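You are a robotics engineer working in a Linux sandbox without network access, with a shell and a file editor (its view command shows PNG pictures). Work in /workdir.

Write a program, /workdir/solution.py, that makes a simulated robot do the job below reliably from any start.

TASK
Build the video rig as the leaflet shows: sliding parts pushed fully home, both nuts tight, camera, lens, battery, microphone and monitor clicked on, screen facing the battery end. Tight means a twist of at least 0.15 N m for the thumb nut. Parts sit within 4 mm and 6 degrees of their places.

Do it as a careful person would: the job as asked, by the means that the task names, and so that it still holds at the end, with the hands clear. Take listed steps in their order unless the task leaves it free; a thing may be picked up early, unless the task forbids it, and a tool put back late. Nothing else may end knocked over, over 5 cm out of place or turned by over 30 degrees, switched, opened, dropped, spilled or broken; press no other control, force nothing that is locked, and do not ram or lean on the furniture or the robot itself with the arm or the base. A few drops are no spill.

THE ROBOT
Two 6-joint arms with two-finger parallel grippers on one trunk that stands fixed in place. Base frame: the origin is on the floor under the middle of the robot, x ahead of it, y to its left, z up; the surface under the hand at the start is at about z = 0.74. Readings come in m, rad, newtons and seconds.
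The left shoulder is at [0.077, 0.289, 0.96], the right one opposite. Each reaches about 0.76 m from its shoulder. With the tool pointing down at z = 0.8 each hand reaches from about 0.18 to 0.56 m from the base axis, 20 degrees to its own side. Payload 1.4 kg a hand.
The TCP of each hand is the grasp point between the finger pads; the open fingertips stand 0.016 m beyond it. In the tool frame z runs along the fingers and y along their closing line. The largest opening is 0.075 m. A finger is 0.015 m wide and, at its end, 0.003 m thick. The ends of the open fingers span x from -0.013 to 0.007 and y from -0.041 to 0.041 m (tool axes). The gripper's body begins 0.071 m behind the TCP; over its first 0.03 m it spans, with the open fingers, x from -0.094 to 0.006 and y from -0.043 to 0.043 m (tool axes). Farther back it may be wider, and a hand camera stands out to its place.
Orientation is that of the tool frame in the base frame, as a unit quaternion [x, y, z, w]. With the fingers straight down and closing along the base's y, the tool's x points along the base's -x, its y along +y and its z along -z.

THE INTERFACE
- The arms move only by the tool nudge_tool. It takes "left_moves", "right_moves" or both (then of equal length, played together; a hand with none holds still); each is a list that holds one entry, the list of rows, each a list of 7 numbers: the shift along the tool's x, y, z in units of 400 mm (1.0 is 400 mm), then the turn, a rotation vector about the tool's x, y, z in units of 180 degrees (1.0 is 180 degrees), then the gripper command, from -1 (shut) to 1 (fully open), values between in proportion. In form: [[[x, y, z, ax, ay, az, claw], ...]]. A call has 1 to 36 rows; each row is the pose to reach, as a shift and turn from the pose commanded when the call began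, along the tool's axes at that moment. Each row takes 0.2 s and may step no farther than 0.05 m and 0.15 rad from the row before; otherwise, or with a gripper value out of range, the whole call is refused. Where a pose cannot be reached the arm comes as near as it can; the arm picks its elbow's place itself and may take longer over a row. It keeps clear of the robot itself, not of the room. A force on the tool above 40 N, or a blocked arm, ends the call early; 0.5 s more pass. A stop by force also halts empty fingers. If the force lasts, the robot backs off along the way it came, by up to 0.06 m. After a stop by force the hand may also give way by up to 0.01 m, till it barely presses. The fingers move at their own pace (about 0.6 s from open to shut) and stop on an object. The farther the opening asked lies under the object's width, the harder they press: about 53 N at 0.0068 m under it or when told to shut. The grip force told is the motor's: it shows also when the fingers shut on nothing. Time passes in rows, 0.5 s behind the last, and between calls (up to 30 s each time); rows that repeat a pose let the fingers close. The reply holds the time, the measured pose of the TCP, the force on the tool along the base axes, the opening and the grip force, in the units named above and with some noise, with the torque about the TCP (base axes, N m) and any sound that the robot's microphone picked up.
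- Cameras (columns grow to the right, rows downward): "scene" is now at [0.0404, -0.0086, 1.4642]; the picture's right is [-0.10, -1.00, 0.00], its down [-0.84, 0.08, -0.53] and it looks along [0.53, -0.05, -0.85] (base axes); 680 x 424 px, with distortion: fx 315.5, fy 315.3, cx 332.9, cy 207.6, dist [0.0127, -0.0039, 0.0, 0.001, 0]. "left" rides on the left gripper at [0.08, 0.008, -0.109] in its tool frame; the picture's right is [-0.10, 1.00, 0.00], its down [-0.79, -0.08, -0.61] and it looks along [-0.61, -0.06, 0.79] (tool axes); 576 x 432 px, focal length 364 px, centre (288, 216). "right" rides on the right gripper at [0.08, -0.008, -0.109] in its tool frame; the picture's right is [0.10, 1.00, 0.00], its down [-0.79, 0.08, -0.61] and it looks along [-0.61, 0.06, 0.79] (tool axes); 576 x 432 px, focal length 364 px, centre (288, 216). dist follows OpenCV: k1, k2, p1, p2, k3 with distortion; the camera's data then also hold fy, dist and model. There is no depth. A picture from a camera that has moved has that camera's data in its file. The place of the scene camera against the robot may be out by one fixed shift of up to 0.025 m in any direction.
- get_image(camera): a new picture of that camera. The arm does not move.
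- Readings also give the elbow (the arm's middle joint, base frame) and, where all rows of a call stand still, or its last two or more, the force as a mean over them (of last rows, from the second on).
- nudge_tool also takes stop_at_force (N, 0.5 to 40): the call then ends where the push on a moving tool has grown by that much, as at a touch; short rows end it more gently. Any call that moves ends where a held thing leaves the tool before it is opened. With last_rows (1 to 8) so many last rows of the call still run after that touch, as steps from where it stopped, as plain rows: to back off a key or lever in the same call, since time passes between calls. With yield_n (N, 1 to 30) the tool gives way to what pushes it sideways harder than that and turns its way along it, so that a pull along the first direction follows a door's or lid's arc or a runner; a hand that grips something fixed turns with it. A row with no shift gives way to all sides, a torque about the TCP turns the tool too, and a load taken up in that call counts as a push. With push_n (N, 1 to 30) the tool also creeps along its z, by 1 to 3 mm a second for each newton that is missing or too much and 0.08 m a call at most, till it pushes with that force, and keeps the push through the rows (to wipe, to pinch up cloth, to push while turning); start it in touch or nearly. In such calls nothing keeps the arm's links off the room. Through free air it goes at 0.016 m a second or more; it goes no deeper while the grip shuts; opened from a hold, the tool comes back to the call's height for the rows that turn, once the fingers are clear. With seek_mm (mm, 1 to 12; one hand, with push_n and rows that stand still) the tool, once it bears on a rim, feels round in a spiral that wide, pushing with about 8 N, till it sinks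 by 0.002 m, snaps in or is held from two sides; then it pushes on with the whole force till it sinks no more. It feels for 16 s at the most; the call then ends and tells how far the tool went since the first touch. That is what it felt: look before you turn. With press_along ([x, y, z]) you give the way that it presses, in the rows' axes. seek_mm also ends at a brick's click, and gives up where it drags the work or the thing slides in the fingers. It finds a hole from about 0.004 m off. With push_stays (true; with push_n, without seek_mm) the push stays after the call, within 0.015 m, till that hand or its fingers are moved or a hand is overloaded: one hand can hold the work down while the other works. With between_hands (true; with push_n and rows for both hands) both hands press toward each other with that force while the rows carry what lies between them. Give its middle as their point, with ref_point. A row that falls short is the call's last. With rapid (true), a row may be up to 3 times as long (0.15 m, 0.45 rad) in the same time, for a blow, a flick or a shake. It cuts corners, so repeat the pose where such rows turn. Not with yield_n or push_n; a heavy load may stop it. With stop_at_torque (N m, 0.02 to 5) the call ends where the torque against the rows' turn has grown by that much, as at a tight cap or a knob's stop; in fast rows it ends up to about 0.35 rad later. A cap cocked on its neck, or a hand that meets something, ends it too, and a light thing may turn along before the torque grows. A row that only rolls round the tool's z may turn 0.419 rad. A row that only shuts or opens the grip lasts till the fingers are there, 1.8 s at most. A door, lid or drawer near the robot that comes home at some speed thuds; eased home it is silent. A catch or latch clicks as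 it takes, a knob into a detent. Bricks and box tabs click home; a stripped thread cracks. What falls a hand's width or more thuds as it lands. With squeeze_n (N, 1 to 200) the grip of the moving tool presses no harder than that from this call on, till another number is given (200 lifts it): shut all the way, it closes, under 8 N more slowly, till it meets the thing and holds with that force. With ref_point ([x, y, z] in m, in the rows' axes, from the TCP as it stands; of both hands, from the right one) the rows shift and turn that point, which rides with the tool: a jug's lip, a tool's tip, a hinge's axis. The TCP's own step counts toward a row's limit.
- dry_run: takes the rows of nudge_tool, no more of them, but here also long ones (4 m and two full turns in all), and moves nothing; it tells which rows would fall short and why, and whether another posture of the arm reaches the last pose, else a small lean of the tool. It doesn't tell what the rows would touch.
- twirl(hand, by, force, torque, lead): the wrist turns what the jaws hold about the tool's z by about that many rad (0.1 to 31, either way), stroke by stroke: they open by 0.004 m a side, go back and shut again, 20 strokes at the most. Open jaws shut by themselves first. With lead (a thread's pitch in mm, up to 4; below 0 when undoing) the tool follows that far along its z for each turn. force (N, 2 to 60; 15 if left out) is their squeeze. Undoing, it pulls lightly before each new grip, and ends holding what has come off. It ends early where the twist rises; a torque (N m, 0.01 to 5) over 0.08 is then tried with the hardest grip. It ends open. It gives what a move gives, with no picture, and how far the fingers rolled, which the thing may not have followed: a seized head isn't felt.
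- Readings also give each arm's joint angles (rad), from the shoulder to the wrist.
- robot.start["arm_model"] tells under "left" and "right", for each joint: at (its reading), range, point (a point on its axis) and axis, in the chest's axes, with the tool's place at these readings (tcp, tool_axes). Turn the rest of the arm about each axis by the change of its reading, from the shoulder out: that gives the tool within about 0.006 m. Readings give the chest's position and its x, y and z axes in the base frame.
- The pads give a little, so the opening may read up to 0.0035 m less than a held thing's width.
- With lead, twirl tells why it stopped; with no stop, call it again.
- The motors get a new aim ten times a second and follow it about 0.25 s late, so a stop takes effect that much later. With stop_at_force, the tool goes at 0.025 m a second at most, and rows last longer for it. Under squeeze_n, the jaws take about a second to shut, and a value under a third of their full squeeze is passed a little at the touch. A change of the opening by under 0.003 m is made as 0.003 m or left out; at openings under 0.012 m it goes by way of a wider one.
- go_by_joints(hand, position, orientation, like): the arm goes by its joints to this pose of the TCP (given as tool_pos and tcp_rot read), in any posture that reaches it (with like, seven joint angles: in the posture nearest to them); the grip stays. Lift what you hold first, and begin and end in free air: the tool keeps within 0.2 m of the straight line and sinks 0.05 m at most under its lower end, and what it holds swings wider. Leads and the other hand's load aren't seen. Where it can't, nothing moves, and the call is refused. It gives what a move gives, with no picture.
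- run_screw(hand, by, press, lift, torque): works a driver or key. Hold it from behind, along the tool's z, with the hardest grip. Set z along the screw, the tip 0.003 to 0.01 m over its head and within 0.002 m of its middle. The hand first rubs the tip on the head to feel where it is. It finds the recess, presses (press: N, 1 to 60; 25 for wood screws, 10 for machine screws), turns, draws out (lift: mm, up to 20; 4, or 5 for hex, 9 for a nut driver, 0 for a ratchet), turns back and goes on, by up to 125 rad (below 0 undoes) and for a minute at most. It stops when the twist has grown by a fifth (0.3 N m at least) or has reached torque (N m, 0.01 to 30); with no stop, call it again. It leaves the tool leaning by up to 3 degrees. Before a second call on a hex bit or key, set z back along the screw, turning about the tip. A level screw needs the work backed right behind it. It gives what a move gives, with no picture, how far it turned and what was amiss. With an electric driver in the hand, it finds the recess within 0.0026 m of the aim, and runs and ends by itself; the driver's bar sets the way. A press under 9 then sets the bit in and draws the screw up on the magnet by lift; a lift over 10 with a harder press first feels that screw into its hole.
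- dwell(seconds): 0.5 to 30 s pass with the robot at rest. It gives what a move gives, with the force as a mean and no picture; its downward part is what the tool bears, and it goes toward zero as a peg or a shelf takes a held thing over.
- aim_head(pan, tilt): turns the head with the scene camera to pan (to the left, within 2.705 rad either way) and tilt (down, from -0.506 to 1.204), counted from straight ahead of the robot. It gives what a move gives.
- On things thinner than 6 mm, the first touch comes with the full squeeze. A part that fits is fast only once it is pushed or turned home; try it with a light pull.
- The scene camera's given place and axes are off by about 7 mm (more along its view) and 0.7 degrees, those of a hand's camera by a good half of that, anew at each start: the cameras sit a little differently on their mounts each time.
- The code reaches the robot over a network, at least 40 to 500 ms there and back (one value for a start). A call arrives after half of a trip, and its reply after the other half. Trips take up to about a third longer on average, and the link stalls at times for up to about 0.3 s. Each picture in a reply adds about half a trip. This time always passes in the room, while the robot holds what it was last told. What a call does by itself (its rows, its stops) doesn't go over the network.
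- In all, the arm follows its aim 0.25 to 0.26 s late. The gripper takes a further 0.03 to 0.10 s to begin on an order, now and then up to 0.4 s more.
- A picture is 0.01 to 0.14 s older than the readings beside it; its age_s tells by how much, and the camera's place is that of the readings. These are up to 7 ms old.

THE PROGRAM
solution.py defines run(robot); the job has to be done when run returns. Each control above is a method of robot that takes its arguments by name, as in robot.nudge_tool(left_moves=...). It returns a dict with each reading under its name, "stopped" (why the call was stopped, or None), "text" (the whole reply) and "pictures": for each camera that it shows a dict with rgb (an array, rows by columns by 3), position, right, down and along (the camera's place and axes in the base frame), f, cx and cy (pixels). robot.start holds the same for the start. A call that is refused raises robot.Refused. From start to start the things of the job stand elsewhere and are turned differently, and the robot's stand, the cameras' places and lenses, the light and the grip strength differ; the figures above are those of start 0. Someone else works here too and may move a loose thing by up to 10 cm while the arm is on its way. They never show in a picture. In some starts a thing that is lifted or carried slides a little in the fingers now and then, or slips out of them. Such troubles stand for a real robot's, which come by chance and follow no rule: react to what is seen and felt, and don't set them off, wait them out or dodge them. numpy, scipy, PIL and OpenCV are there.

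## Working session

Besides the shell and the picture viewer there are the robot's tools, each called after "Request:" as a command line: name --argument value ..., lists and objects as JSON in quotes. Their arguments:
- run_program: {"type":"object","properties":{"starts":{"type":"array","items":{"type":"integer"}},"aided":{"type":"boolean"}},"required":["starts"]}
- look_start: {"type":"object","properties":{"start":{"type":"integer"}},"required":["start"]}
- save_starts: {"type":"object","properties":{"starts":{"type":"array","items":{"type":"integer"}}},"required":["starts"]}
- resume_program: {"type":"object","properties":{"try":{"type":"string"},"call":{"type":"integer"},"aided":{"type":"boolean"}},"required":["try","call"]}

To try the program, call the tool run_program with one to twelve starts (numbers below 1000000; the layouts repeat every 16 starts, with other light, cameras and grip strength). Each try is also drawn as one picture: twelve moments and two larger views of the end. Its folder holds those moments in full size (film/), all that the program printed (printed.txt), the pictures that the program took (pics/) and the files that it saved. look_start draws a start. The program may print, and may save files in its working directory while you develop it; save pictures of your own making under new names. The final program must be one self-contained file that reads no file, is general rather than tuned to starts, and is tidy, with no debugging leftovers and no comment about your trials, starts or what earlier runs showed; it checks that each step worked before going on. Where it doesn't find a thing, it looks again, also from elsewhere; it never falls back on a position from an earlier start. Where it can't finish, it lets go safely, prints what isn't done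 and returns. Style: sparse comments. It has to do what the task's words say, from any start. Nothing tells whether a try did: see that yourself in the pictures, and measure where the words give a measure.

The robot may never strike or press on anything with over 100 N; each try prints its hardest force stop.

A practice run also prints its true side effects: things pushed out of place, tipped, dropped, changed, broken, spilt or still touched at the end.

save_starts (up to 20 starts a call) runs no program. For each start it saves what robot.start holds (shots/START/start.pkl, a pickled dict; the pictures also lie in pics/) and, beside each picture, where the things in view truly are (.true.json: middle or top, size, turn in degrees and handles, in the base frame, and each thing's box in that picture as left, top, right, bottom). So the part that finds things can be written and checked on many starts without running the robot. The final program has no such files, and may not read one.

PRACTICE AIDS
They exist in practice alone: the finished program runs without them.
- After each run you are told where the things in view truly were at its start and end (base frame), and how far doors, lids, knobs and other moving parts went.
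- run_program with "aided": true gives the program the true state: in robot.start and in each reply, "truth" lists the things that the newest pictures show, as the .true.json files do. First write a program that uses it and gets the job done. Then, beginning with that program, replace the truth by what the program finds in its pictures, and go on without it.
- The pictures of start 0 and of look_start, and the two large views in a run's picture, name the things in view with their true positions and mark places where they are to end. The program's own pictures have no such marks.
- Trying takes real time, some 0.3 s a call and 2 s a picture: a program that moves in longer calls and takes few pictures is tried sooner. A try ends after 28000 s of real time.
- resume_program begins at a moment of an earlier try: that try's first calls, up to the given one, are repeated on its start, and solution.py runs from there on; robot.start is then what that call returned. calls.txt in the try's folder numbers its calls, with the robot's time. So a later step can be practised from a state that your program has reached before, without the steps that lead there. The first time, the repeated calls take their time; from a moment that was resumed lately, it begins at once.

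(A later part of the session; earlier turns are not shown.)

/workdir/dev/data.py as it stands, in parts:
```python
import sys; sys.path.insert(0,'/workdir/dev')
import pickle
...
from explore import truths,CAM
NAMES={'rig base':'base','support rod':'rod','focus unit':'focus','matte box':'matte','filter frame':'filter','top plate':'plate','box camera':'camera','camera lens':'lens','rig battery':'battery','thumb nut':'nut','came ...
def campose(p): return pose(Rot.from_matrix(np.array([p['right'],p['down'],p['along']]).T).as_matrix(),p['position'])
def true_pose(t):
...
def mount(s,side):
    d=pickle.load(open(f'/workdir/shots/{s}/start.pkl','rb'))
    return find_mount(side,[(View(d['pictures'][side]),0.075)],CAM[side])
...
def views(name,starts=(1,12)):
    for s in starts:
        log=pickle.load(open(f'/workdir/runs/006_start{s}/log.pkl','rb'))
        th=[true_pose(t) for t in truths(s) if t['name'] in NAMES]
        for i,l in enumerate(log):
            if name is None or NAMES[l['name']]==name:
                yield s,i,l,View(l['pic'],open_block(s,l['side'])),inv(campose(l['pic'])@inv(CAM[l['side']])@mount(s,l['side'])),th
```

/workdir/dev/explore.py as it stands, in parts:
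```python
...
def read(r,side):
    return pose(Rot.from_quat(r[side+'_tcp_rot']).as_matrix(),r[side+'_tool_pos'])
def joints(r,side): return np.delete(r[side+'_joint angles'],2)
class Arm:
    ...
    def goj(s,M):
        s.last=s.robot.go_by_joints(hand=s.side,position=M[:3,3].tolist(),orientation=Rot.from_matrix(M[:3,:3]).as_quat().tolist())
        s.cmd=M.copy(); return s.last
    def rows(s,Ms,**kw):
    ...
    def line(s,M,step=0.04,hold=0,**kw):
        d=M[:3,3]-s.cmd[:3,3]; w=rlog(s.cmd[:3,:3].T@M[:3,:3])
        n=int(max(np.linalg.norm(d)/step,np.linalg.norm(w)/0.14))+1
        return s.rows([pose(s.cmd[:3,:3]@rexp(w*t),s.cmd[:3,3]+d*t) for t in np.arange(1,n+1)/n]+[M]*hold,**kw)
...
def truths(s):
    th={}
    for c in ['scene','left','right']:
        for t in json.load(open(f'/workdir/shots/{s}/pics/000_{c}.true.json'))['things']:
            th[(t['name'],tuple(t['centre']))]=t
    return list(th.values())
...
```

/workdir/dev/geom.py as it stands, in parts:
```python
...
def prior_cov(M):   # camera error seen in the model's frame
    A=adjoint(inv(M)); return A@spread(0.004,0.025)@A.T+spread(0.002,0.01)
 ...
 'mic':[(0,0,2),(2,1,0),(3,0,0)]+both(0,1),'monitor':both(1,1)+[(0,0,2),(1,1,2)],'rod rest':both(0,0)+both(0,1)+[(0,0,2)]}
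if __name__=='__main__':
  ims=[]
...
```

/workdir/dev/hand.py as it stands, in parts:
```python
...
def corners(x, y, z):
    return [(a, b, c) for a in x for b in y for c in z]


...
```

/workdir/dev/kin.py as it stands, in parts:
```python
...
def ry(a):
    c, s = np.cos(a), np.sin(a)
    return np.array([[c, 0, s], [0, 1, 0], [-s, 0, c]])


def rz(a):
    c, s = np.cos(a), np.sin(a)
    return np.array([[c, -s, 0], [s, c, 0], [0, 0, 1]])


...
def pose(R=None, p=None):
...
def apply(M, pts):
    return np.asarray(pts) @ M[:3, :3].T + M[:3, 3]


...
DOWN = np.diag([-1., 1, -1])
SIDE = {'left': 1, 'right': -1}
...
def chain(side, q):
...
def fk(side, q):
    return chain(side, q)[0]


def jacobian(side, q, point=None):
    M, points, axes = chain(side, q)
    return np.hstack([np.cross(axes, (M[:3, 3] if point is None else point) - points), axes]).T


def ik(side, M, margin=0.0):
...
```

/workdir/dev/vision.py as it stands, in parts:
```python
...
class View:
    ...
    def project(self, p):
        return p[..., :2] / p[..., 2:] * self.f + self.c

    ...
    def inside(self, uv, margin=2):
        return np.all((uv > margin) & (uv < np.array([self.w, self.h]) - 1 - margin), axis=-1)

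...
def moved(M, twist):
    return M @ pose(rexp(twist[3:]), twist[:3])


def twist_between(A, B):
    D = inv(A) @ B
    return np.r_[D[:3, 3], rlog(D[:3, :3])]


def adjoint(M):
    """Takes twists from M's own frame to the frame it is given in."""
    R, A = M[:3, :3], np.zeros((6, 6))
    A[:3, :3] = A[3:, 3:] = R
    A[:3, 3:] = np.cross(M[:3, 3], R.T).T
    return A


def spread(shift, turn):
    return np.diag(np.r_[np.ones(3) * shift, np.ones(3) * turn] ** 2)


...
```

View /workdir/tmp/m1.png

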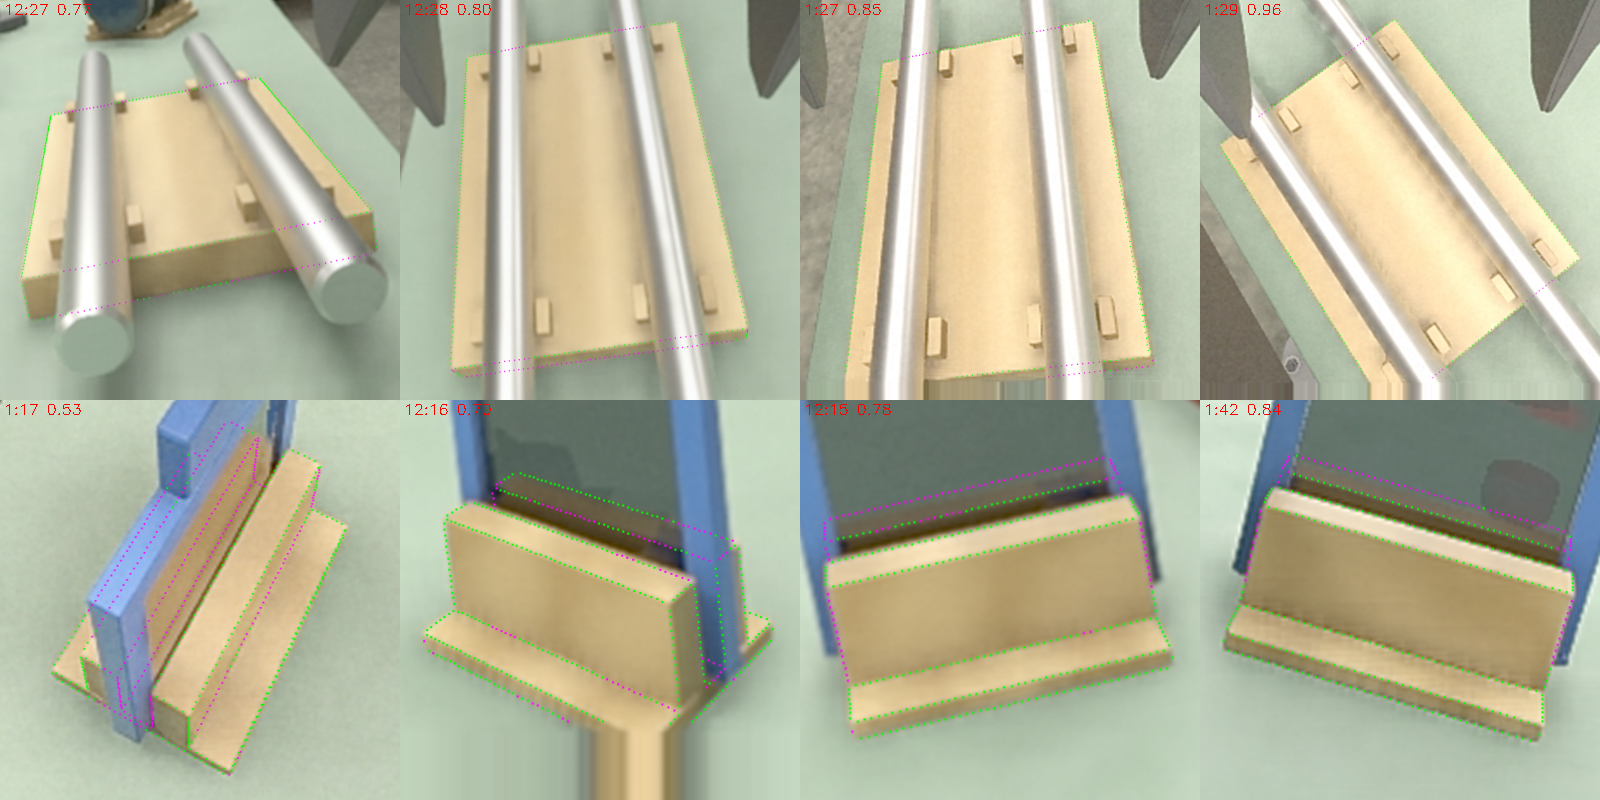

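View /workdir/tmp/m.png

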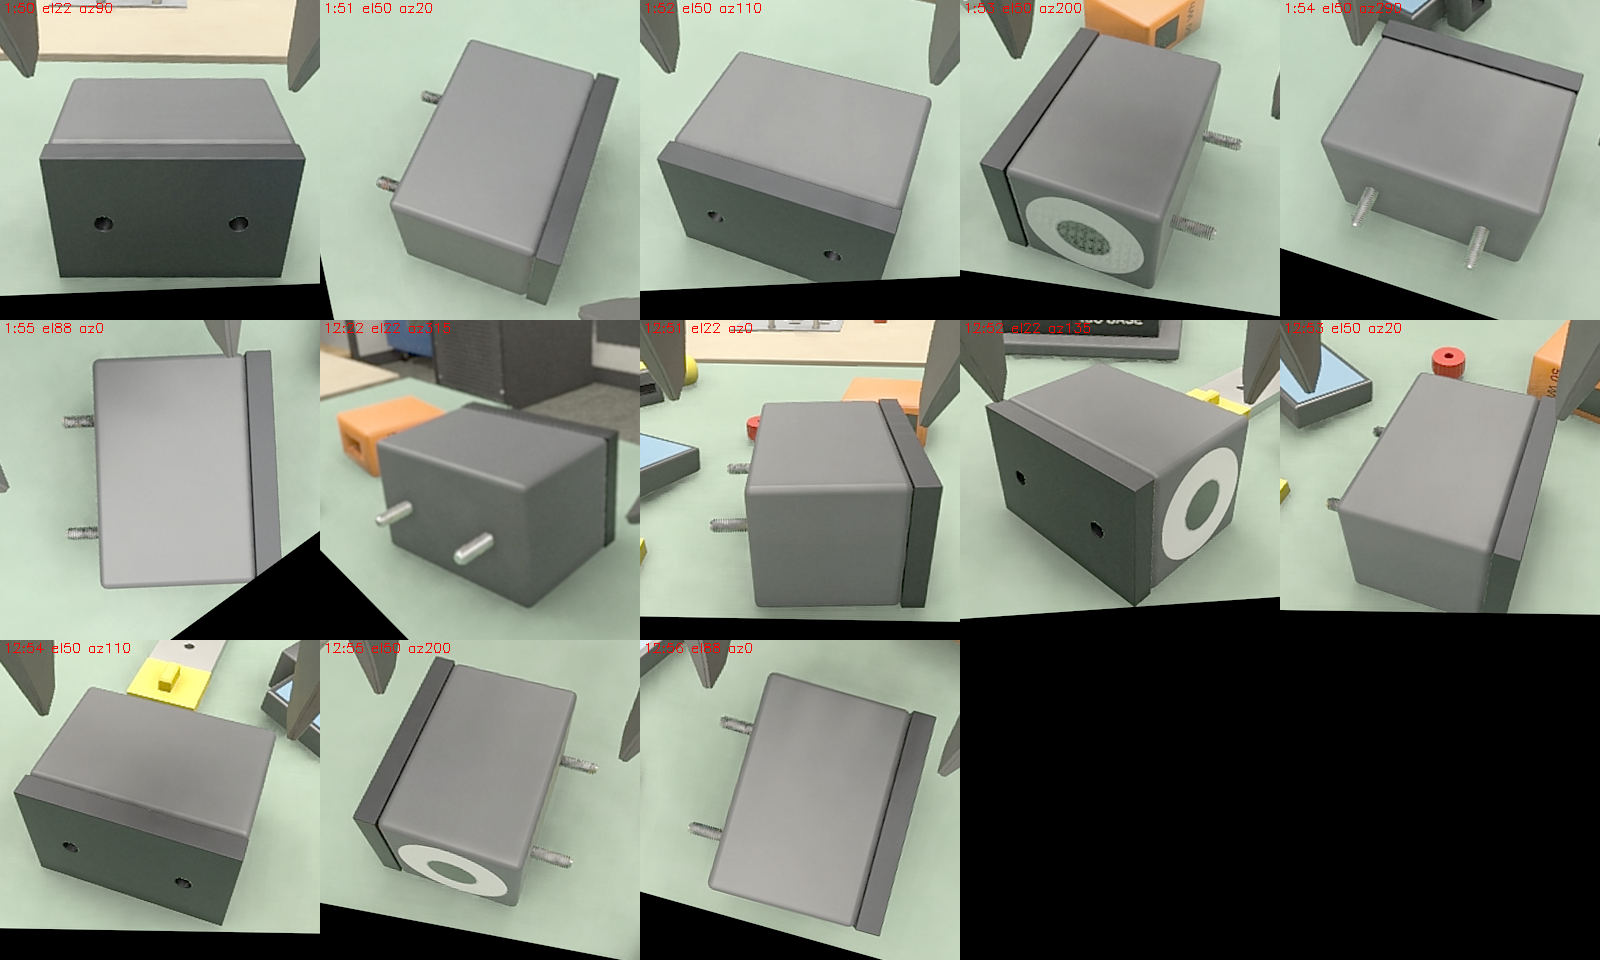

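```bash
cd /workdir && export OMP_NUM_THREADS=1 OPENBLAS_NUM_THREADS=1 && cat > dev/topview.py <<'E'
import sys; sys.path.insert(0,'/workdir/dev')
from data import *
def top(bodies,extra=None,sc=380,label=''):
    W,H=int(1.3*sc),int(0.78*sc); im=np.full((H,W,3),235,np.uint8)
    px=lambda p:np.rint(np.c_[(0.68-p[:,1])*sc,(0.80-p[:,0])*sc]).astype(np.int32)
    for s in (1,-1):
        c=px(np.array([[0.06,0.3*s]]))[0]; cv2.circle(im,tuple(map(int,c)),int(0.5*sc),(200,200,200)); cv2.circle(im,tuple(map(int,c)),3,(0,0,0),-1)
    for n,M in sorted(bodies,key=lambda b:'rest' not in b[0]):
        m=MODELS[n]
        for lo,hi,p in zip(m.lo,m.hi,m.paint):
            P=apply(M,corners(*zip(lo,hi))); cv2.fillConvexPoly(im,cv2.convexHull(px(P)),tuple(RGB[p][::-1]))
        if n=='base':
            for y in(-0.045,0.045): cv2.polylines(im,[px(apply(M,[(-0.0775,y,0),(-0.21,y,0)]))],False,(255,0,255))
    cv2.putText(im,label,(3,14),0,0.5,(0,0,255),1); return im
if __name__=='__main__':
    ims=[]
    for s in range(16):
        th=[true_pose(t) for t in truths(s) if t['name'] in NAMES]
        b=[t for t in truths(s) if t['name']=='rig base'][0]
        ims.append(top(th,label=f"{s} {b['centre'][:2]} {b['yaw']} n={len(th)}"))
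    cv2.imwrite('tmp/m.png',np.vstack([np.hstack(ims[i:i+4]) for i in range(0,16,4)]))
E
python3 dev/topview.py
```

```text
(no output)
```

View /workdir/tmp/m.png

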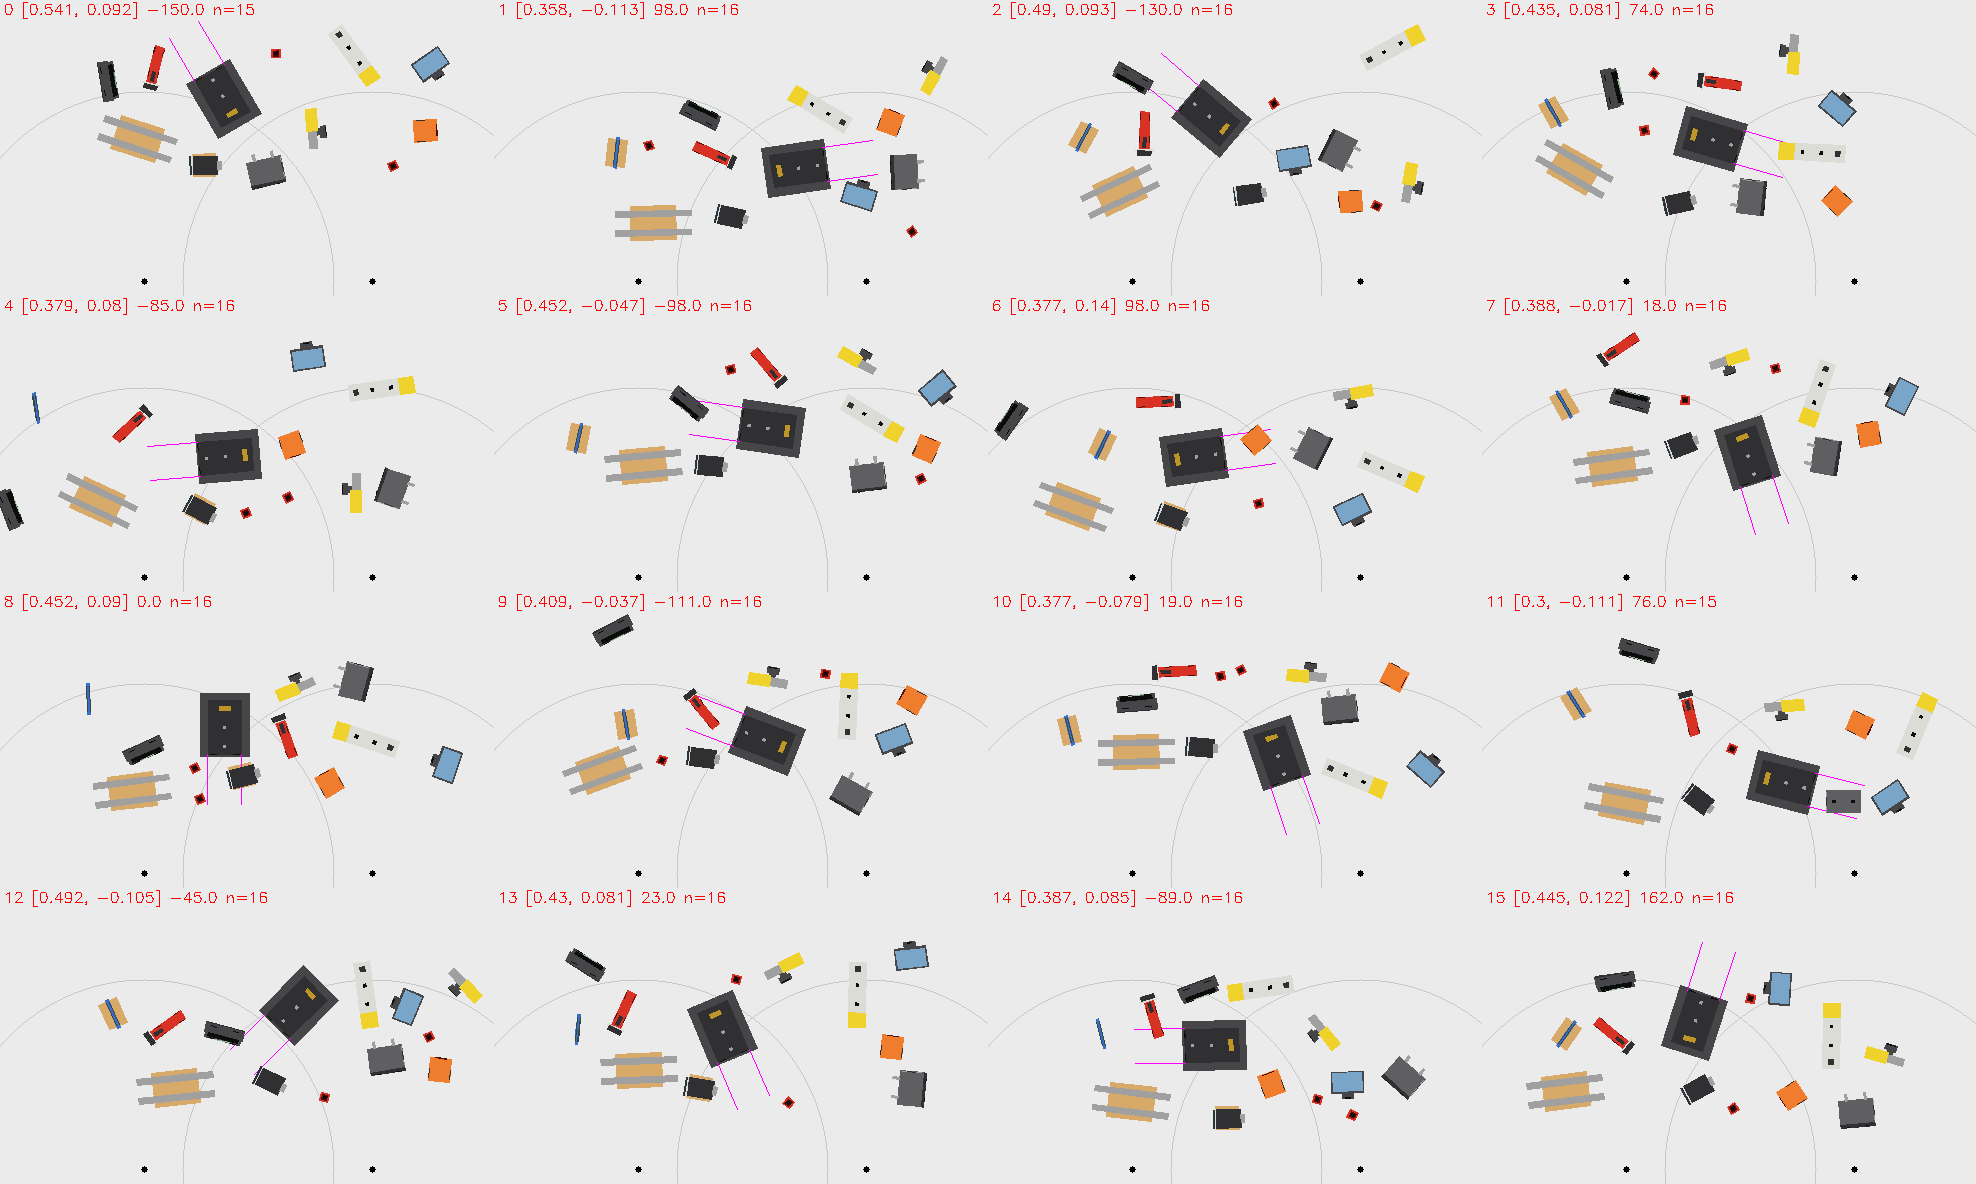

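```bash
cd /workdir && export OMP_NUM_THREADS=1 OPENBLAS_NUM_THREADS=1
cat > dev/kinfit0.py <<'E'
import sys; sys.path.insert(0,'/workdir/dev')
from data import *
from geom import prior_cov
obs=[]
for s,i,l,v,C,th in views(None):
    for k,(n,M) in enumerate(th):
        if n in('rod','lens','nut','lens rest','filter'): continue
        P=(C@M)@np.r_[MODELS[n].centre,1]
        if P[2]<0.05 or P[2]>0.4 or not v.inside(v.project(P[:3]),20): continue
        f=Fit(v,MODELS[n],C@M,prior_cov(C@M)*2,[(MODELS[a],C@B) for j,(a,B) in enumerate(th) if j!=k])
        if f.n>60 and f.score>0.6: obs.append(dict(s=s,i=i,side=l['side'],q=l['q'],qc=ik(l['side'],l['cmd']),k=k,n=n,T=M,M=f.M,info=f.info,score=f.score,mount=mount(s,l['side'])))
pickle.dump(obs,open('tmp/kinobs.pkl','wb')); print(len(obs))
E
time python3 dev/kinfit0.py
```

```text
304
real	0m17.245s
user	0m16.299s
sys	0m0.868s
```

```bash
cd /workdir && export OMP_NUM_THREADS=1 OPENBLAS_NUM_THREADS=1 && cat > dev/kinfit.py <<'E'
import sys; sys.path.insert(0,'/workdir/dev')
from data import *
from scipy.optimize import least_squares
np.set_printoptions(precision=1,suppress=True,linewidth=170)
obs=pickle.load(open('tmp/kinobs.pkl','rb'))
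def grav(side,q):
    M,P,A=chain(side,q)
    cm=[(0.5*(P[1]+P[2]),1.2,1),(0.5*(P[2]+P[3]),0.8,2),(0.5*(P[3]+P[4]),0.45,3),(P[4]+M[:3,2]*0.02,0.4,4),(P[4]+M[:3,:3]@[0.03,0,0.08],0.7,5)]
    return np.array([sum(np.cross(c-P[j],[0,0,-9.8*m])@A[j] for c,m,l in cm if l>=j) for j in range(6)])
for s in (1,12):
  for side in('left','right'):
    O=[o for o in obs if o['s']==s and o['side']==side and o['qc'] is not None]; ks=sorted({o['k'] for o in O})
    for o in O:
        o['g']=grav(side,o['q']); A=adjoint(inv(o['M']))
        o['W']=np.linalg.cholesky(np.linalg.inv(np.linalg.inv(o['info']+1e-3*np.eye(6))+A@spread(0.0005,0.003)@A.T)).T
    def err(x,o,mode):
        dq=x[:6].copy()
        if 'g' in mode: dq+=x[6:12]*o['g']
        if 'b' in mode: dq+=x[12:18]*np.tanh((o['qc']-o['q'])/0.003)
        if 's' in mode: dq+=x[18:24]*np.tanh(o['g']/0.05)
        if 'l' in mode: dq+=x[36:42]*(o['q']-[0,0.5,1.5,1,1.57,0])
        C=moved(np.eye(4),x[30:36])@fk(side,o['q']+dq)@moved(o['mount'],x[24:30])
        p=x[42+3*ks.index(o['k']):][:3]; T=pose(rz(p[2])@o['T'][:3,:3],o['T'][:3,3]+[p[0],p[1],0])
        return twist_between(o['M'],inv(C)@T)
    for mode in('','g','gb','gbs','gbsl'):
        sd=np.r_[[0.04]*6,[0.03]*6,[0.01]*18,[0.0003]*6,[0.02]*6,[0.001,0.001,0.01]*len(ks)]; sd[24:27]=0.001; sd[27:30]=0.005
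        f=lambda z:np.r_[np.concatenate([o['W']@err(z*sd,o,mode) for o in O]),z]
        r=least_squares(f,np.zeros(len(sd)),loss='soft_l1',f_scale=2,max_nfev=8); x=r.x*sd
        E=np.array([adjoint(o['M'])@err(x,o,mode) for o in O]); Ep=np.array([o['M'][:3,:3]@err(x,o,mode)[:3] for o in O])
        print(s,side,len(O),mode.ljust(4),'cost %.0f'%r.cost,'pos',np.median(abs(Ep),0)*1480,'rot mrad',np.median(abs(E[:,3:]),0)*1480)
    print('   off',x[:6]*1e3,'g',x[6:12]*1e3,'b',x[12:18]*1e3,'\n   s',x[18:24]*1e3,'mount',x[24:30]*1e3,'lin',x[36:42]*1e3)
E
time python3 dev/kinfit.py
```

```text
1 left 39      cost 379 pos [1.5 1.6 1.6] rot mrad [6.7 9.2 5.5]
1 left 39 g    cost 698 pos [3.8 3.2 3.4] rot mrad [10.2 12.5  8.9]
1 left 39 gb   cost 676 pos [3.9 2.4 3.4] rot mrad [ 9.9 11.1  9.8]
1 left 39 gbs  cost 672 pos [3.8 2.6 3.4] rot mrad [ 9.5 12.  10.3]
1 left 39 gbsl cost 599 pos [2.9 2.5 2.6] rot mrad [10.1  8.6 11.3]
   off [-15.2  14.3 -14.8  56.4  -6.4  40.9] g [ 0.   2.4 -5.5 14.  -4.2  0. ] b [-0.7  2.8 -0.7 -1.1  2.   0.9] 
   s [-0.   0.9 -0.9  2.5 -1.2  0.1] mount [-0.   0.  -0.   0.9 -0.7 -1.2] lin [-11.9  -5.1  -1.9  -2.3  -0.   -0.7]
1 right 100      cost 588 pos [1.4 1.3 1.5] rot mrad [11.1  9.   6.3]
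1 right 100 g    cost 552 pos [1.2 1.2 1.4] rot mrad [10.   6.9  5.8]
1 right 100 gb   cost 511 pos [1.1 1.1 1.2] rot mrad [10.   7.   5.7]
1 right 100 gbs  cost 507 pos [1.  1.1 1.2] rot mrad [9.7 6.3 5.7]
1 right 100 gbsl cost 502 pos [1.1 1.2 1.1] rot mrad [9.7 6.5 5.9]
   off [  1.4 -13.5   4.1  -3.3   8.7  -9. ] g [ 0.   2.4 -1.  11.2  6.6 21.9] b [-2.2 -2.5  0.1  0.5  0.9 -1.9] 
   s [-0.  -0.8  0.3  0.2  2.2 -1.3] mount [-0.2 -0.4 -0.1  6.3  0.5  1. ] lin [ -1.6 -11.4   3.3   6.8  -0.4   0.4]
12 left 56      cost 480 pos [1.7 2.1 1.8] rot mrad [7.8 5.9 8.3]
12 left 56 g    cost 618 pos [2.2 1.2 3. ] rot mrad [9.5 6.  7.4]
12 left 56 gb   cost 383 pos [0.9 1.3 2. ] rot mrad [9.  5.9 6.4]
12 left 56 gbs  cost 438 pos [1.  1.3 2. ] rot mrad [9.6 5.7 6.9]
12 left 56 gbsl cost 443 pos [1.3 1.4 1.8] rot mrad [11.1  7.7  5.6]
   off [  4.4 -47.1  10.6 -35.7  -1.9 -59.6] g [ 0.   2.8  3.6 -6.3  0.7  0. ] b [-0.8 -0.9  1.2  1.5 -1.7  0.1] 
   s [ 0.  -2.9  0.7 -1.1  0.2  0.1] mount [-0.  -0.2 -0.5 -0.7  0.   1.3] lin [10.4 12.5  8.9 -7.1 -5.2  0.8]
12 right 109      cost 558 pos [0.9 1.  1.3] rot mrad [10.   7.2  5.2]
12 right 109 g    cost 532 pos [0.8 0.9 1.2] rot mrad [9.3 6.7 4.8]
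12 right 109 gb   cost 503 pos [0.6 0.8 1.1] rot mrad [9.3 6.8 5. ]
12 right 109 gbs  cost 500 pos [0.7 1.  1.1] rot mrad [9.2 6.9 4.6]
12 right 109 gbsl cost 491 pos [0.7 1.  1.2] rot mrad [8.6 6.7 4.6]
   off [ 15.9 -17.1   2.    5.2  47.3  27.4] g [-0.   2.8 -1.1 18.   5.3 13.7] b [-1.6 -2.   0.3 -0.6 -0.5 -0.7] 
   s [-0.  -1.   0.1 -0.5  1.8 -1.8] mount [ 0.  -1.  -0.4  1.3  1.2  1.6] lin [ -2.  -15.5   3.3  13.    3.3  -0.6]
real	1m19.123s
user	1m18.880s
sys	0m0.080s
```

```bash
cd /workdir && export OMP_NUM_THREADS=1 OPENBLAS_NUM_THREADS=1 && python3 - <<'E'
s=open('dev/kinfit.py').read()
s=s.replace("""        f=lambda z:np.r_[np.concatenate([o['W']@err(z*sd,o,mode) for o in O]),z]
        r=least_squares(f,np.zeros(len(sd)),loss='soft_l1',f_scale=2,max_nfev=8); x=r.x*sd
""","""        f=lambda z:np.array([o['W']@err(z*sd,o,mode) for o in O])
        z=np.zeros(len(sd))
        for it in range(12):
            e=f(z)
            if it in(0,2): J=np.stack([(f(z+1e-3*d)-e)*1e3 for d in np.eye(len(z))],-1)
            w=1/(1+np.sum(e*e,1)/12) if it else np.ones(len(O))*0.1
            H=np.einsum('n,nia,nib->ab',w,J,J)+np.eye(len(z)); z-=np.linalg.solve(H,np.einsum('n,nia,ni->a',w,J,e)+z)
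        x=z*sd; cost=np.sum(6*np.log(1+np.sum(e*e,1)/12))+z@z/2
""").replace("%r.cost","%cost")
open('dev/kinfit.py','w').write(s)
E
time python3 dev/kinfit.py
```

```text
1 left 39      cost 307 pos [2.1 2.  1.5] rot mrad [ 9.  10.3  4.5]
1 left 39 g    cost 278 pos [1.8 1.7 1.8] rot mrad [8.1 9.8 4.7]
1 left 39 gb   cost 268 pos [1.7 1.2 2.3] rot mrad [ 6.6 10.   4.6]
1 left 39 gbs  cost 267 pos [1.8 1.1 2.3] rot mrad [7.6 9.1 4.3]
1 left 39 gbsl cost 231 pos [1.6 1.2 1.4] rot mrad [9.4 8.8 6.5]
   off [ -7.7  -6.7 -61.7  69.6  -2.6  54.4] g [  0.    4.5   5.3   2.6 -15.6 -13.7] b [0.2 1.7 0.6 3.8 2.1 1.3] 
   s [ 0.  -0.4 -3.9  1.1  3.8  0.1] mount [-0.  -1.3  0.5  2.  -1.4 -2.1] lin [-16.2 -20.8   8.4  -2.8  -3.7  -1. ]
1 right 100      cost 471 pos [1.3 1.4 1.6] rot mrad [11.9  8.8  6.5]
1 right 100 g    cost 443 pos [1.2 1.3 1.4] rot mrad [10.3  6.7  5.7]
1 right 100 gb   cost 416 pos [1.  1.2 1.2] rot mrad [10.1  7.2  5.4]
1 right 100 gbs  cost 414 pos [1.  1.3 1.2] rot mrad [10.3  6.5  5.6]
1 right 100 gbsl cost 411 pos [1.1 1.3 1.2] rot mrad [10.2  5.9  6.1]
   off [  3.3 -17.4   5.6  -3.    9.2  -9.1] g [ 0.   2.4 -0.7 10.5  4.8  8.8] b [-2.3 -2.6  0.3  0.6  0.8 -1.5] 
   s [ 0.  -1.1  0.4  0.2  2.1 -1.2] mount [-0.1 -0.3 -0.2  6.   0.2  0.6] lin [ -1.6 -11.4   1.7   5.4  -1.1   0.4]
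12 left 56      cost 312 pos [1.2 1.3 1.4] rot mrad [6.8 5.3 7. ]
12 left 56 g    cost 260 pos [1.  1.4 1.3] rot mrad [6.9 6.1 6.9]
12 left 56 gb   cost 254 pos [0.9 1.2 1.7] rot mrad [7.2 5.8 5.6]
12 left 56 gbs  cost 253 pos [0.8 1.2 1.7] rot mrad [7.  6.1 5.5]
12 left 56 gbsl cost 234 pos [0.7 1.  1.4] rot mrad [7.  5.  5.9]
   off [  5.  -43.7   4.7 -33.1  -1.  -64.5] g [  0.    4.5   1.   -9.  -13.6  18.4] b [-1.9 -0.9  1.3 -0.8 -1.8 -0.8] 
   s [ 0.  -2.7  0.3 -1.1 -0.3 -0.4] mount [ 0.1 -0.8 -1.2 -7.6  0.6  1.3] lin [  5.8 -17.6  -0.5 -17.3 -12.8   2. ]
12 right 109      cost 445 pos [0.9 1.1 1.3] rot mrad [9.9 7.6 5.4]
12 right 109 g    cost 425 pos [0.7 0.9 1.2] rot mrad [9.4 6.9 5.1]
12 right 109 gb   cost 402 pos [0.6 0.8 1.2] rot mrad [9.4 6.9 4.8]
12 right 109 gbs  cost 402 pos [0.6 0.8 1.2] rot mrad [9.3 7.1 4.8]
12 right 109 gbsl cost 392 pos [0.5 0.9 1.1] rot mrad [9.1 6.9 4.9]
   off [ 16.7 -15.9  -1.1   7.4  47.6  27.2] g [ 0.   2.7 -0.9 15.1  8.5 12.7] b [-1.5 -2.3  0.8  1.  -0.4 -0.3] 
   s [ 0.  -1.  -0.1  0.   0.9 -1.9] mount [ 0.  -1.  -0.3  1.3  1.3  1.6] lin [ -3.4 -15.4   3.5  11.2   2.6  -1.1]
real	0m20.462s
user	0m20.350s
sys	0m0.060s
```

```bash
cd /workdir && cat runs/010_start5/solution.py; head -c 1500 runs/011_start5/calls.txt; python3 -c "
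import pickle
l=pickle.load(open('runs/010_start5/log.pkl','rb'))
print(type(l),len(l)); 
for x in (l if isinstance(l,tuple) else [l]): print(len(x), x[-1].keys() if isinstance(x[-1],dict) else x[-1])
"
```

```text
import sys; sys.path.insert(0,'/workdir/dev')
from explore import *
def run(robot):
    np.set_printoptions(precision=1,suppress=True,linewidth=170)
    L,R=Arm(robot,'left'),Arm(robot,'right'); log=[]; fr=[]
    # own fingers
    for a in (L,R):
        a.goj(pose(ry(0.3)@DOWN,(0.3,0.4*SIDE[a.side],0.9)))
        for w in (0.075,0.04,0.0,0.075):
            a.grip(w); a.snap(log,name='own')
    # left hand seen by right camera
    for yaw in (0,1.1,-PI/2):
        R.goj(pose(DOWN,(0.3,-0.35,1.0))); M=pose(rz(yaw)@DOWN,(0.36,0.12,0.93)); print(ik('left',M))
        try: L.goj(M)
        except Exception as e: print(e); continue 
        t=apply(M,[-0.03,0,-0.06]); best=None
        for M2,q in looks('right',t,t+np.array([0,-0.27,0.02]),-0.15):
            if best is None or M2[0,0]*0+M2[2,0]<best[0]: best=(M2[2,0],M2)
        try: R.goj(best[1]); R.snap(log,name='other',other=read(R.last,'left'))
        except Exception as e: print(e)
    R.goj(pose(DOWN,(0.3,-0.35,1.0)))
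    def rec(tag):
        qc=ik('left',L.cmd); q=joints(L.last,'left'); e=read(L.last,'left')
        print(tag.ljust(10),'dq',(q-qc)*1000,'dp',(e[:3,3]-L.cmd[:3,3])*1000,'F',np.array(L.last['left_wrist_force']),L.last['clock']); fr.append((tag,qc,q))
    M0=pose(DOWN,(0.36,0.15,0.93)); L.goj(M0); rec('goj'); q0=ik('left',M0)
    L.rows([M0]*3); rec('hold')
    for k in (1,2,3,4,6,8,12,8,4,0,-4,-8,-12):
        L.rows([fk('left',q0+0.004*k*np.array([1,1,-1,1,1,1]))]); rec(f'q{k}')
    for amp in (0.03,0.02):
      for sg in (1,-1):
        L.rows([fk('left',q0+sg*amp*(-0.75)**i*np.array([1,1,-1,1,1,1])) for i in range(12)]+[M0]); rec('dither')
    for sg in (1,-1):
        L.rows([fk('left',q0+sg*0.06*(1-i/8)*np.array([1,1,-1,1,1,1])) for i in range(9)]); rec('slow')
    L.rows([M0]*10); rec('hold')
    pickle.dump((log,fr),open('log.pkl','wb'))
    # push the base
    R.grip(0)
    P=pose(rz(0.3)@DOWN,(0.45,-0.19,0.88)); R.goj(P); R.line(shift(z=-0.10)@P)
    for k in range(8):
        r=R.line(shift(y=0.02)@R.cmd,step=0.005); print(r['right_tool_pos'],R.cmd[:3,3]*1000,r['right_wrist_force'],r['stopped'])
    R.line(shift(y=-0.01,z=0.12)@R.cmd)
1 1.2 s nudge_tool
2 2.4 s go_by_joints
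3 3.6 s nudge_tool
4 5.0 s nudge_tool
5 5.0 s get_image
6 6.4 s nudge_tool
7 6.5 s get_image
8 7.9 s nudge_tool
9 8.0 s get_image
10 9.4 s nudge_tool
11 9.4 s get_image
12 10.8 s nudge_tool
13 10.9 s get_image
14 12.3 s nudge_tool
15 12.4 s get_image
16 13.8 s nudge_tool
17 13.8 s get_image
18 15.2 s nudge_tool
19 15.3 s get_image
20 16.3 s nudge_tool
21 16.4 s get_image
22 17.2 s nudge_tool
23 18.0 s nudge_tool
24 18.0 s get_image
25 19.4 s go_by_joints
26 20.6 s nudge_tool
27 22.6 s nudge_tool
28 22.6 s get_image
29 24.6 s nudge_tool
30 24.7 s get_image
31 26.7 s nudge_tool
32 26.8 s get_image
33 28.8 s nudge_tool
34 28.8 s get_image
35 30.8 s nudge_tool
36 30.9 s get_image
37 33.0 s nudge_tool
38 33.1 s get_image
39 35.1 s nudge_tool
40 35.2 s get_image
41 36.0 s nudge_tool
42 36.8 s nudge_tool
<class 'tuple'> 2
11 dict_keys(['side', 'pic', 'tool', 'q', 'width', 'truth', 'cmd', 'name', 'other'])
22 ('hold', array([0.41118981, 0.40930909, 1.52843387, 1.2038497 , 1.57079633,
       0.41118981]), array([0.407, 0.394, 1.545, 1.189, 1.56 , 0.4  ]))
```

```bash
cd /workdir && cat > solution.py <<'E'
import sys; sys.path.insert(0,'/workdir/dev')
from explore import *
import time
def run(robot):
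    np.set_printoptions(precision=1,suppress=True,linewidth=170)
    A={s:Arm(robot,s) for s in SIDE}; log=[]; rng=np.random.default_rng(1)
    def rec(a,tag):
        r=a.last; s=a.side
        log.append(dict(tag=tag,side=s,qc=ik(s,a.cmd),q=joints(r,s),p=np.array(r[s+'_tool_pos']),F=np.r_[r[s+'_wrist_force'],r[s+'_moment']],t=r['clock'],real=time.time()))
    for s,M0 in (('left',pose(DOWN,(0.36,0.15,0.93))),('left',pose(rz(0.8)@ry(-0.3)@DOWN,(0.55,0.3,0.92))),('right',pose(rz(-0.5)@DOWN,(0.42,-0.1,0.92)))):
        a=A[s]; a.goj(M0); q0=ik(s,M0); rec(a,'goj'); sg=np.array([1,1,-1,1,1,1])
        for k in list(range(0,20))+list(range(20,-20,-1)):
            a.rows([fk(s,q0+0.002*k*sg)]); rec(a,'ramp')
        for k in range(8):
            q=q0+rng.normal(size=6)*0.02; a.rows([fk(s,q)]); rec(a,'rand'); a.rows([a.cmd]*3); rec(a,'hold')
        if s=='left': a.goj(pose(DOWN,(0.3,0.35,1.0)))
    print(a.last['text'])
    pickle.dump(log,open('log.pkl','wb'))
E
```

```text
(no output)
```

Request:
run_program --starts '[4]' --aided true

```text
start 4: the program ran to its end; ended at 215 s after 233 calls; force stops 0; side effects: none; picture: runs/012_start4/film.png
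truly, at the start (base frame, m): rig base middle [0.379, 0.08, 0.769], turned -85.0 degrees; support rod middle [0.238, 0.434, 0.759], turned 155.0 degrees; support rod middle [0.284, 0.413, 0.759], turned 155.0 degrees; focus unit middle [0.463, 0.334, 0.774], turned 43.0 degrees; matte box middle [0.241, 0.656, 0.794], turned -69.0 degrees; filter frame middle [0.507, 0.586, 0.795], turned -81.0 degrees; top plate middle [0.557, -0.323, 0.749], turned 98.0 degrees; box camera middle [0.292, -0.359, 0.769], turned -19.0 degrees; camera lens middle [0.236, 0.152, 0.77], turned 151.0 degrees; rig battery middle [0.409, -0.087, 0.756], turned 19.0 degrees; thumb nut middle [0.271, -0.077, 0.748], turned 29.0 degrees; thumb nut middle [0.23, 0.034, 0.748], turned -156.0 degrees; camera microphone middle [0.284, -0.245, 0.755], turned 0.0 degrees; camera monitor middle [0.644, -0.128, 0.752], turned -172.0 degrees; lens rest middle [0.24, 0.155, 0.746], turned -119.0 degrees; rod rest middle [0.261, 0.424, 0.749], turned -115.0 degrees
truly, at the end (base frame, m): rig base middle [0.379, 0.08, 0.769], turned -85.0 degrees; support rod middle [0.238, 0.434, 0.759], turned 155.0 degrees; support rod middle [0.284, 0.413, 0.759], turned 155.0 degrees; focus unit middle [0.463, 0.334, 0.774], turned 43.0 degrees; filter frame middle [0.507, 0.586, 0.795], turned -81.0 degrees; top plate middle [0.557, -0.323, 0.749], turned 98.0 degrees; box camera middle [0.292, -0.359, 0.769], turned -19.0 degrees; camera lens middle [0.236, 0.152, 0.77], turned 151.0 degrees; rig battery middle [0.409, -0.087, 0.756], turned 19.0 degrees; thumb nut middle [0.271, -0.077, 0.748], turned 29.0 degrees; thumb nut middle [0.23, 0.034, 0.748], turned -156.0 degrees; camera microphone middle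 [0.284, -0.245, 0.755], turned 0.0 degrees; camera monitor middle [0.644, -0.128, 0.752], turned -172.0 degrees; rod rest middle [0.261, 0.424, 0.749], turned -115.0 degrees; lens rest middle [0.24, 0.155, 0.746], turned -119.0 degrees; filter rest middle [0.507, 0.586, 0.755], turned -81.0 degrees
clock: 214.9
left_tool_pos: [0.2995, 0.3504, 0.9993]
left_tcp_rot: [-0.001, 1.0, 0.005, -0.009]
left_wrist_force: [4.2, -0.2, 0.9]
left_mean force: [3.55, -0.28, 1.84]
left_moment: [0.02, 0.08, 0.05]
left_gripper_width: 0.075
left_gripper_force: 0.1
left_joint angles: [-0.169, 0.075, 0.0, 1.676, 1.407, 1.585, -0.168]
left_elbow: [0.099, 0.3068, 1.223]
right_tool_pos: [0.4199, -0.1033, 0.9256]
right_tcp_rot: [0.246, 0.969, -0.001, -0.001]
right_wrist_force: [-0.3, -1.6, -2.0]
right_mean force: [0.24, -0.5, -2.37]
right_moment: [0.05, -0.06, 0.01]
right_gripper_width: 0.075
right_gripper_force: 0.1
right_joint angles: [0.415, 0.668, 0.0, 1.147, 1.326, 1.571, 0.913]
right_elbow: [0.2278, -0.226, 1.1669]
right joints allow a turn about the tool's z of: [1.047, -3.142]
chest position: [0.0, 0.0, 0.9601]
chest axes: [[1.0, 0.0, 0.0], [0.0, 1.0, 0.0], [0.0, 0.0, 1.0]]
head pan, tilt: [0.232, 1.112]
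```

```bash
cd /workdir && export OMP_NUM_THREADS=1 && python3 - <<'E'
import sys; sys.path.insert(0,'dev')
from kin import *
import pickle,cv2
np.set_printoptions(precision=2,suppress=True,linewidth=170)
L=pickle.load(open('runs/012_start4/log.pkl','rb'))
print('real per call',(L[-1]['real']-L[0]['real'])/len(L))
for side in SIDE:
    l=[x for x in L if x['side']==side]
    tau=np.array([jacobian(side,x['q']).T@x['F'] for x in l]); d=np.array([x['q']-x['qc'] for x in l])
    for j in range(6):
        A=np.c_[d[:,j],np.ones(len(d))]; c=np.linalg.lstsq(A,tau[:,j],rcond=None)[0]; print(side,j,c,np.std(tau[:,j]-A@c))
im=np.full((900,1500,3),255,np.uint8)
l=[x for x in L if x['tag']=='ramp']
for b in range(3):
    seg=l[60*b:60*b+60]; q0=seg[0]['qc']
    for j in range(6):
        o=np.array([125+250*j,150+300*b]); 
        cv2.line(im,tuple(o-[120,0]),tuple(o+[120,0]),(200,200,200));cv2.line(im,tuple(o-[0,120]),tuple(o+[0,120]),(200,200,200));cv2.line(im,tuple(o+[-120,120]),tuple(o+[120,-120]),(200,200,200))
        P=np.array([[(x['qc'][j]-q0[j])*3000,-(x['q'][j]-q0[j])*3000] for x in seg])+o
        cv2.polylines(im,[P.astype(np.int32)],False,(0,0,255))
        for p in P: cv2.circle(im,tuple(p.astype(int)),2,(0,0,0),-1)
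cv2.imwrite('tmp/m.png',im)
for x in [x for x in L if x['tag'] in('rand','hold')][:16]: print(x['tag'],(x['q']-x['qc'])*1000)
E
```

```text
real per call 0.5248182232761796
left 0 [50.53  0.01] 0.28686169888022217
left 1 [-22.72   0.18] 0.7975371889137809
left 2 [94.02  0.07] 1.4233674559754277
left 3 [-96.58   0.19] 1.2666606605659185
left 4 [-3.7  -0.04] 0.11943442542952545
left 5 [19.53  0.  ] 0.15343473235415914
right 0 [11.7   0.04] 0.29836882960943995
right 1 [-19.28   0.32] 0.7297998756676035
right 2 [117.84   0.27] 1.3196322927695587
right 3 [-109.15    0.32] 1.0900135128451665
right 4 [-7.03  0.02] 0.12029702410365674
right 5 [23.05 -0.06] 0.17140042254983023
rand [ -8.1  -13.74   9.96   4.21 -10.9  -12.12]
hold [ -8.1  -11.74   3.96   4.21 -10.9  -12.12]
rand [  2.55  -6.93   3.27  -5.73   2.64 -10.12]
hold [  2.55  -6.93   3.27  -6.73   1.64 -12.12]
rand [ 1.54  7.95  3.21 -4.83  2.41  1.66]
hold [ 1.54  7.95  3.21 -4.83  2.41  1.66]
rand [  0.45   9.83  -6.6    9.66 -11.68  -9.32]
hold [  0.45   9.83  -6.6    9.66 -11.68  -9.32]
rand [ 4.03 17.47 -4.94  8.59  7.93  1.46]
hold [ 4.03 17.47 -4.94  8.59  7.93  1.46]
rand [-6.55  5.93 -2.88 -3.71 -2.73 -3.45]
hold [-6.55  5.93 -2.88 -3.71 -2.73 -5.45]
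rand [ 4.09 14.65 -7.78  8.97 10.75  7.47]
hold [ 4.09 14.65 -7.78  8.97 12.75  7.47]
rand [ 0.25  0.59 -2.47  9.24 -9.51  1.94]
hold [-2.75  0.59 -2.47  9.24 -9.51  1.94]
```

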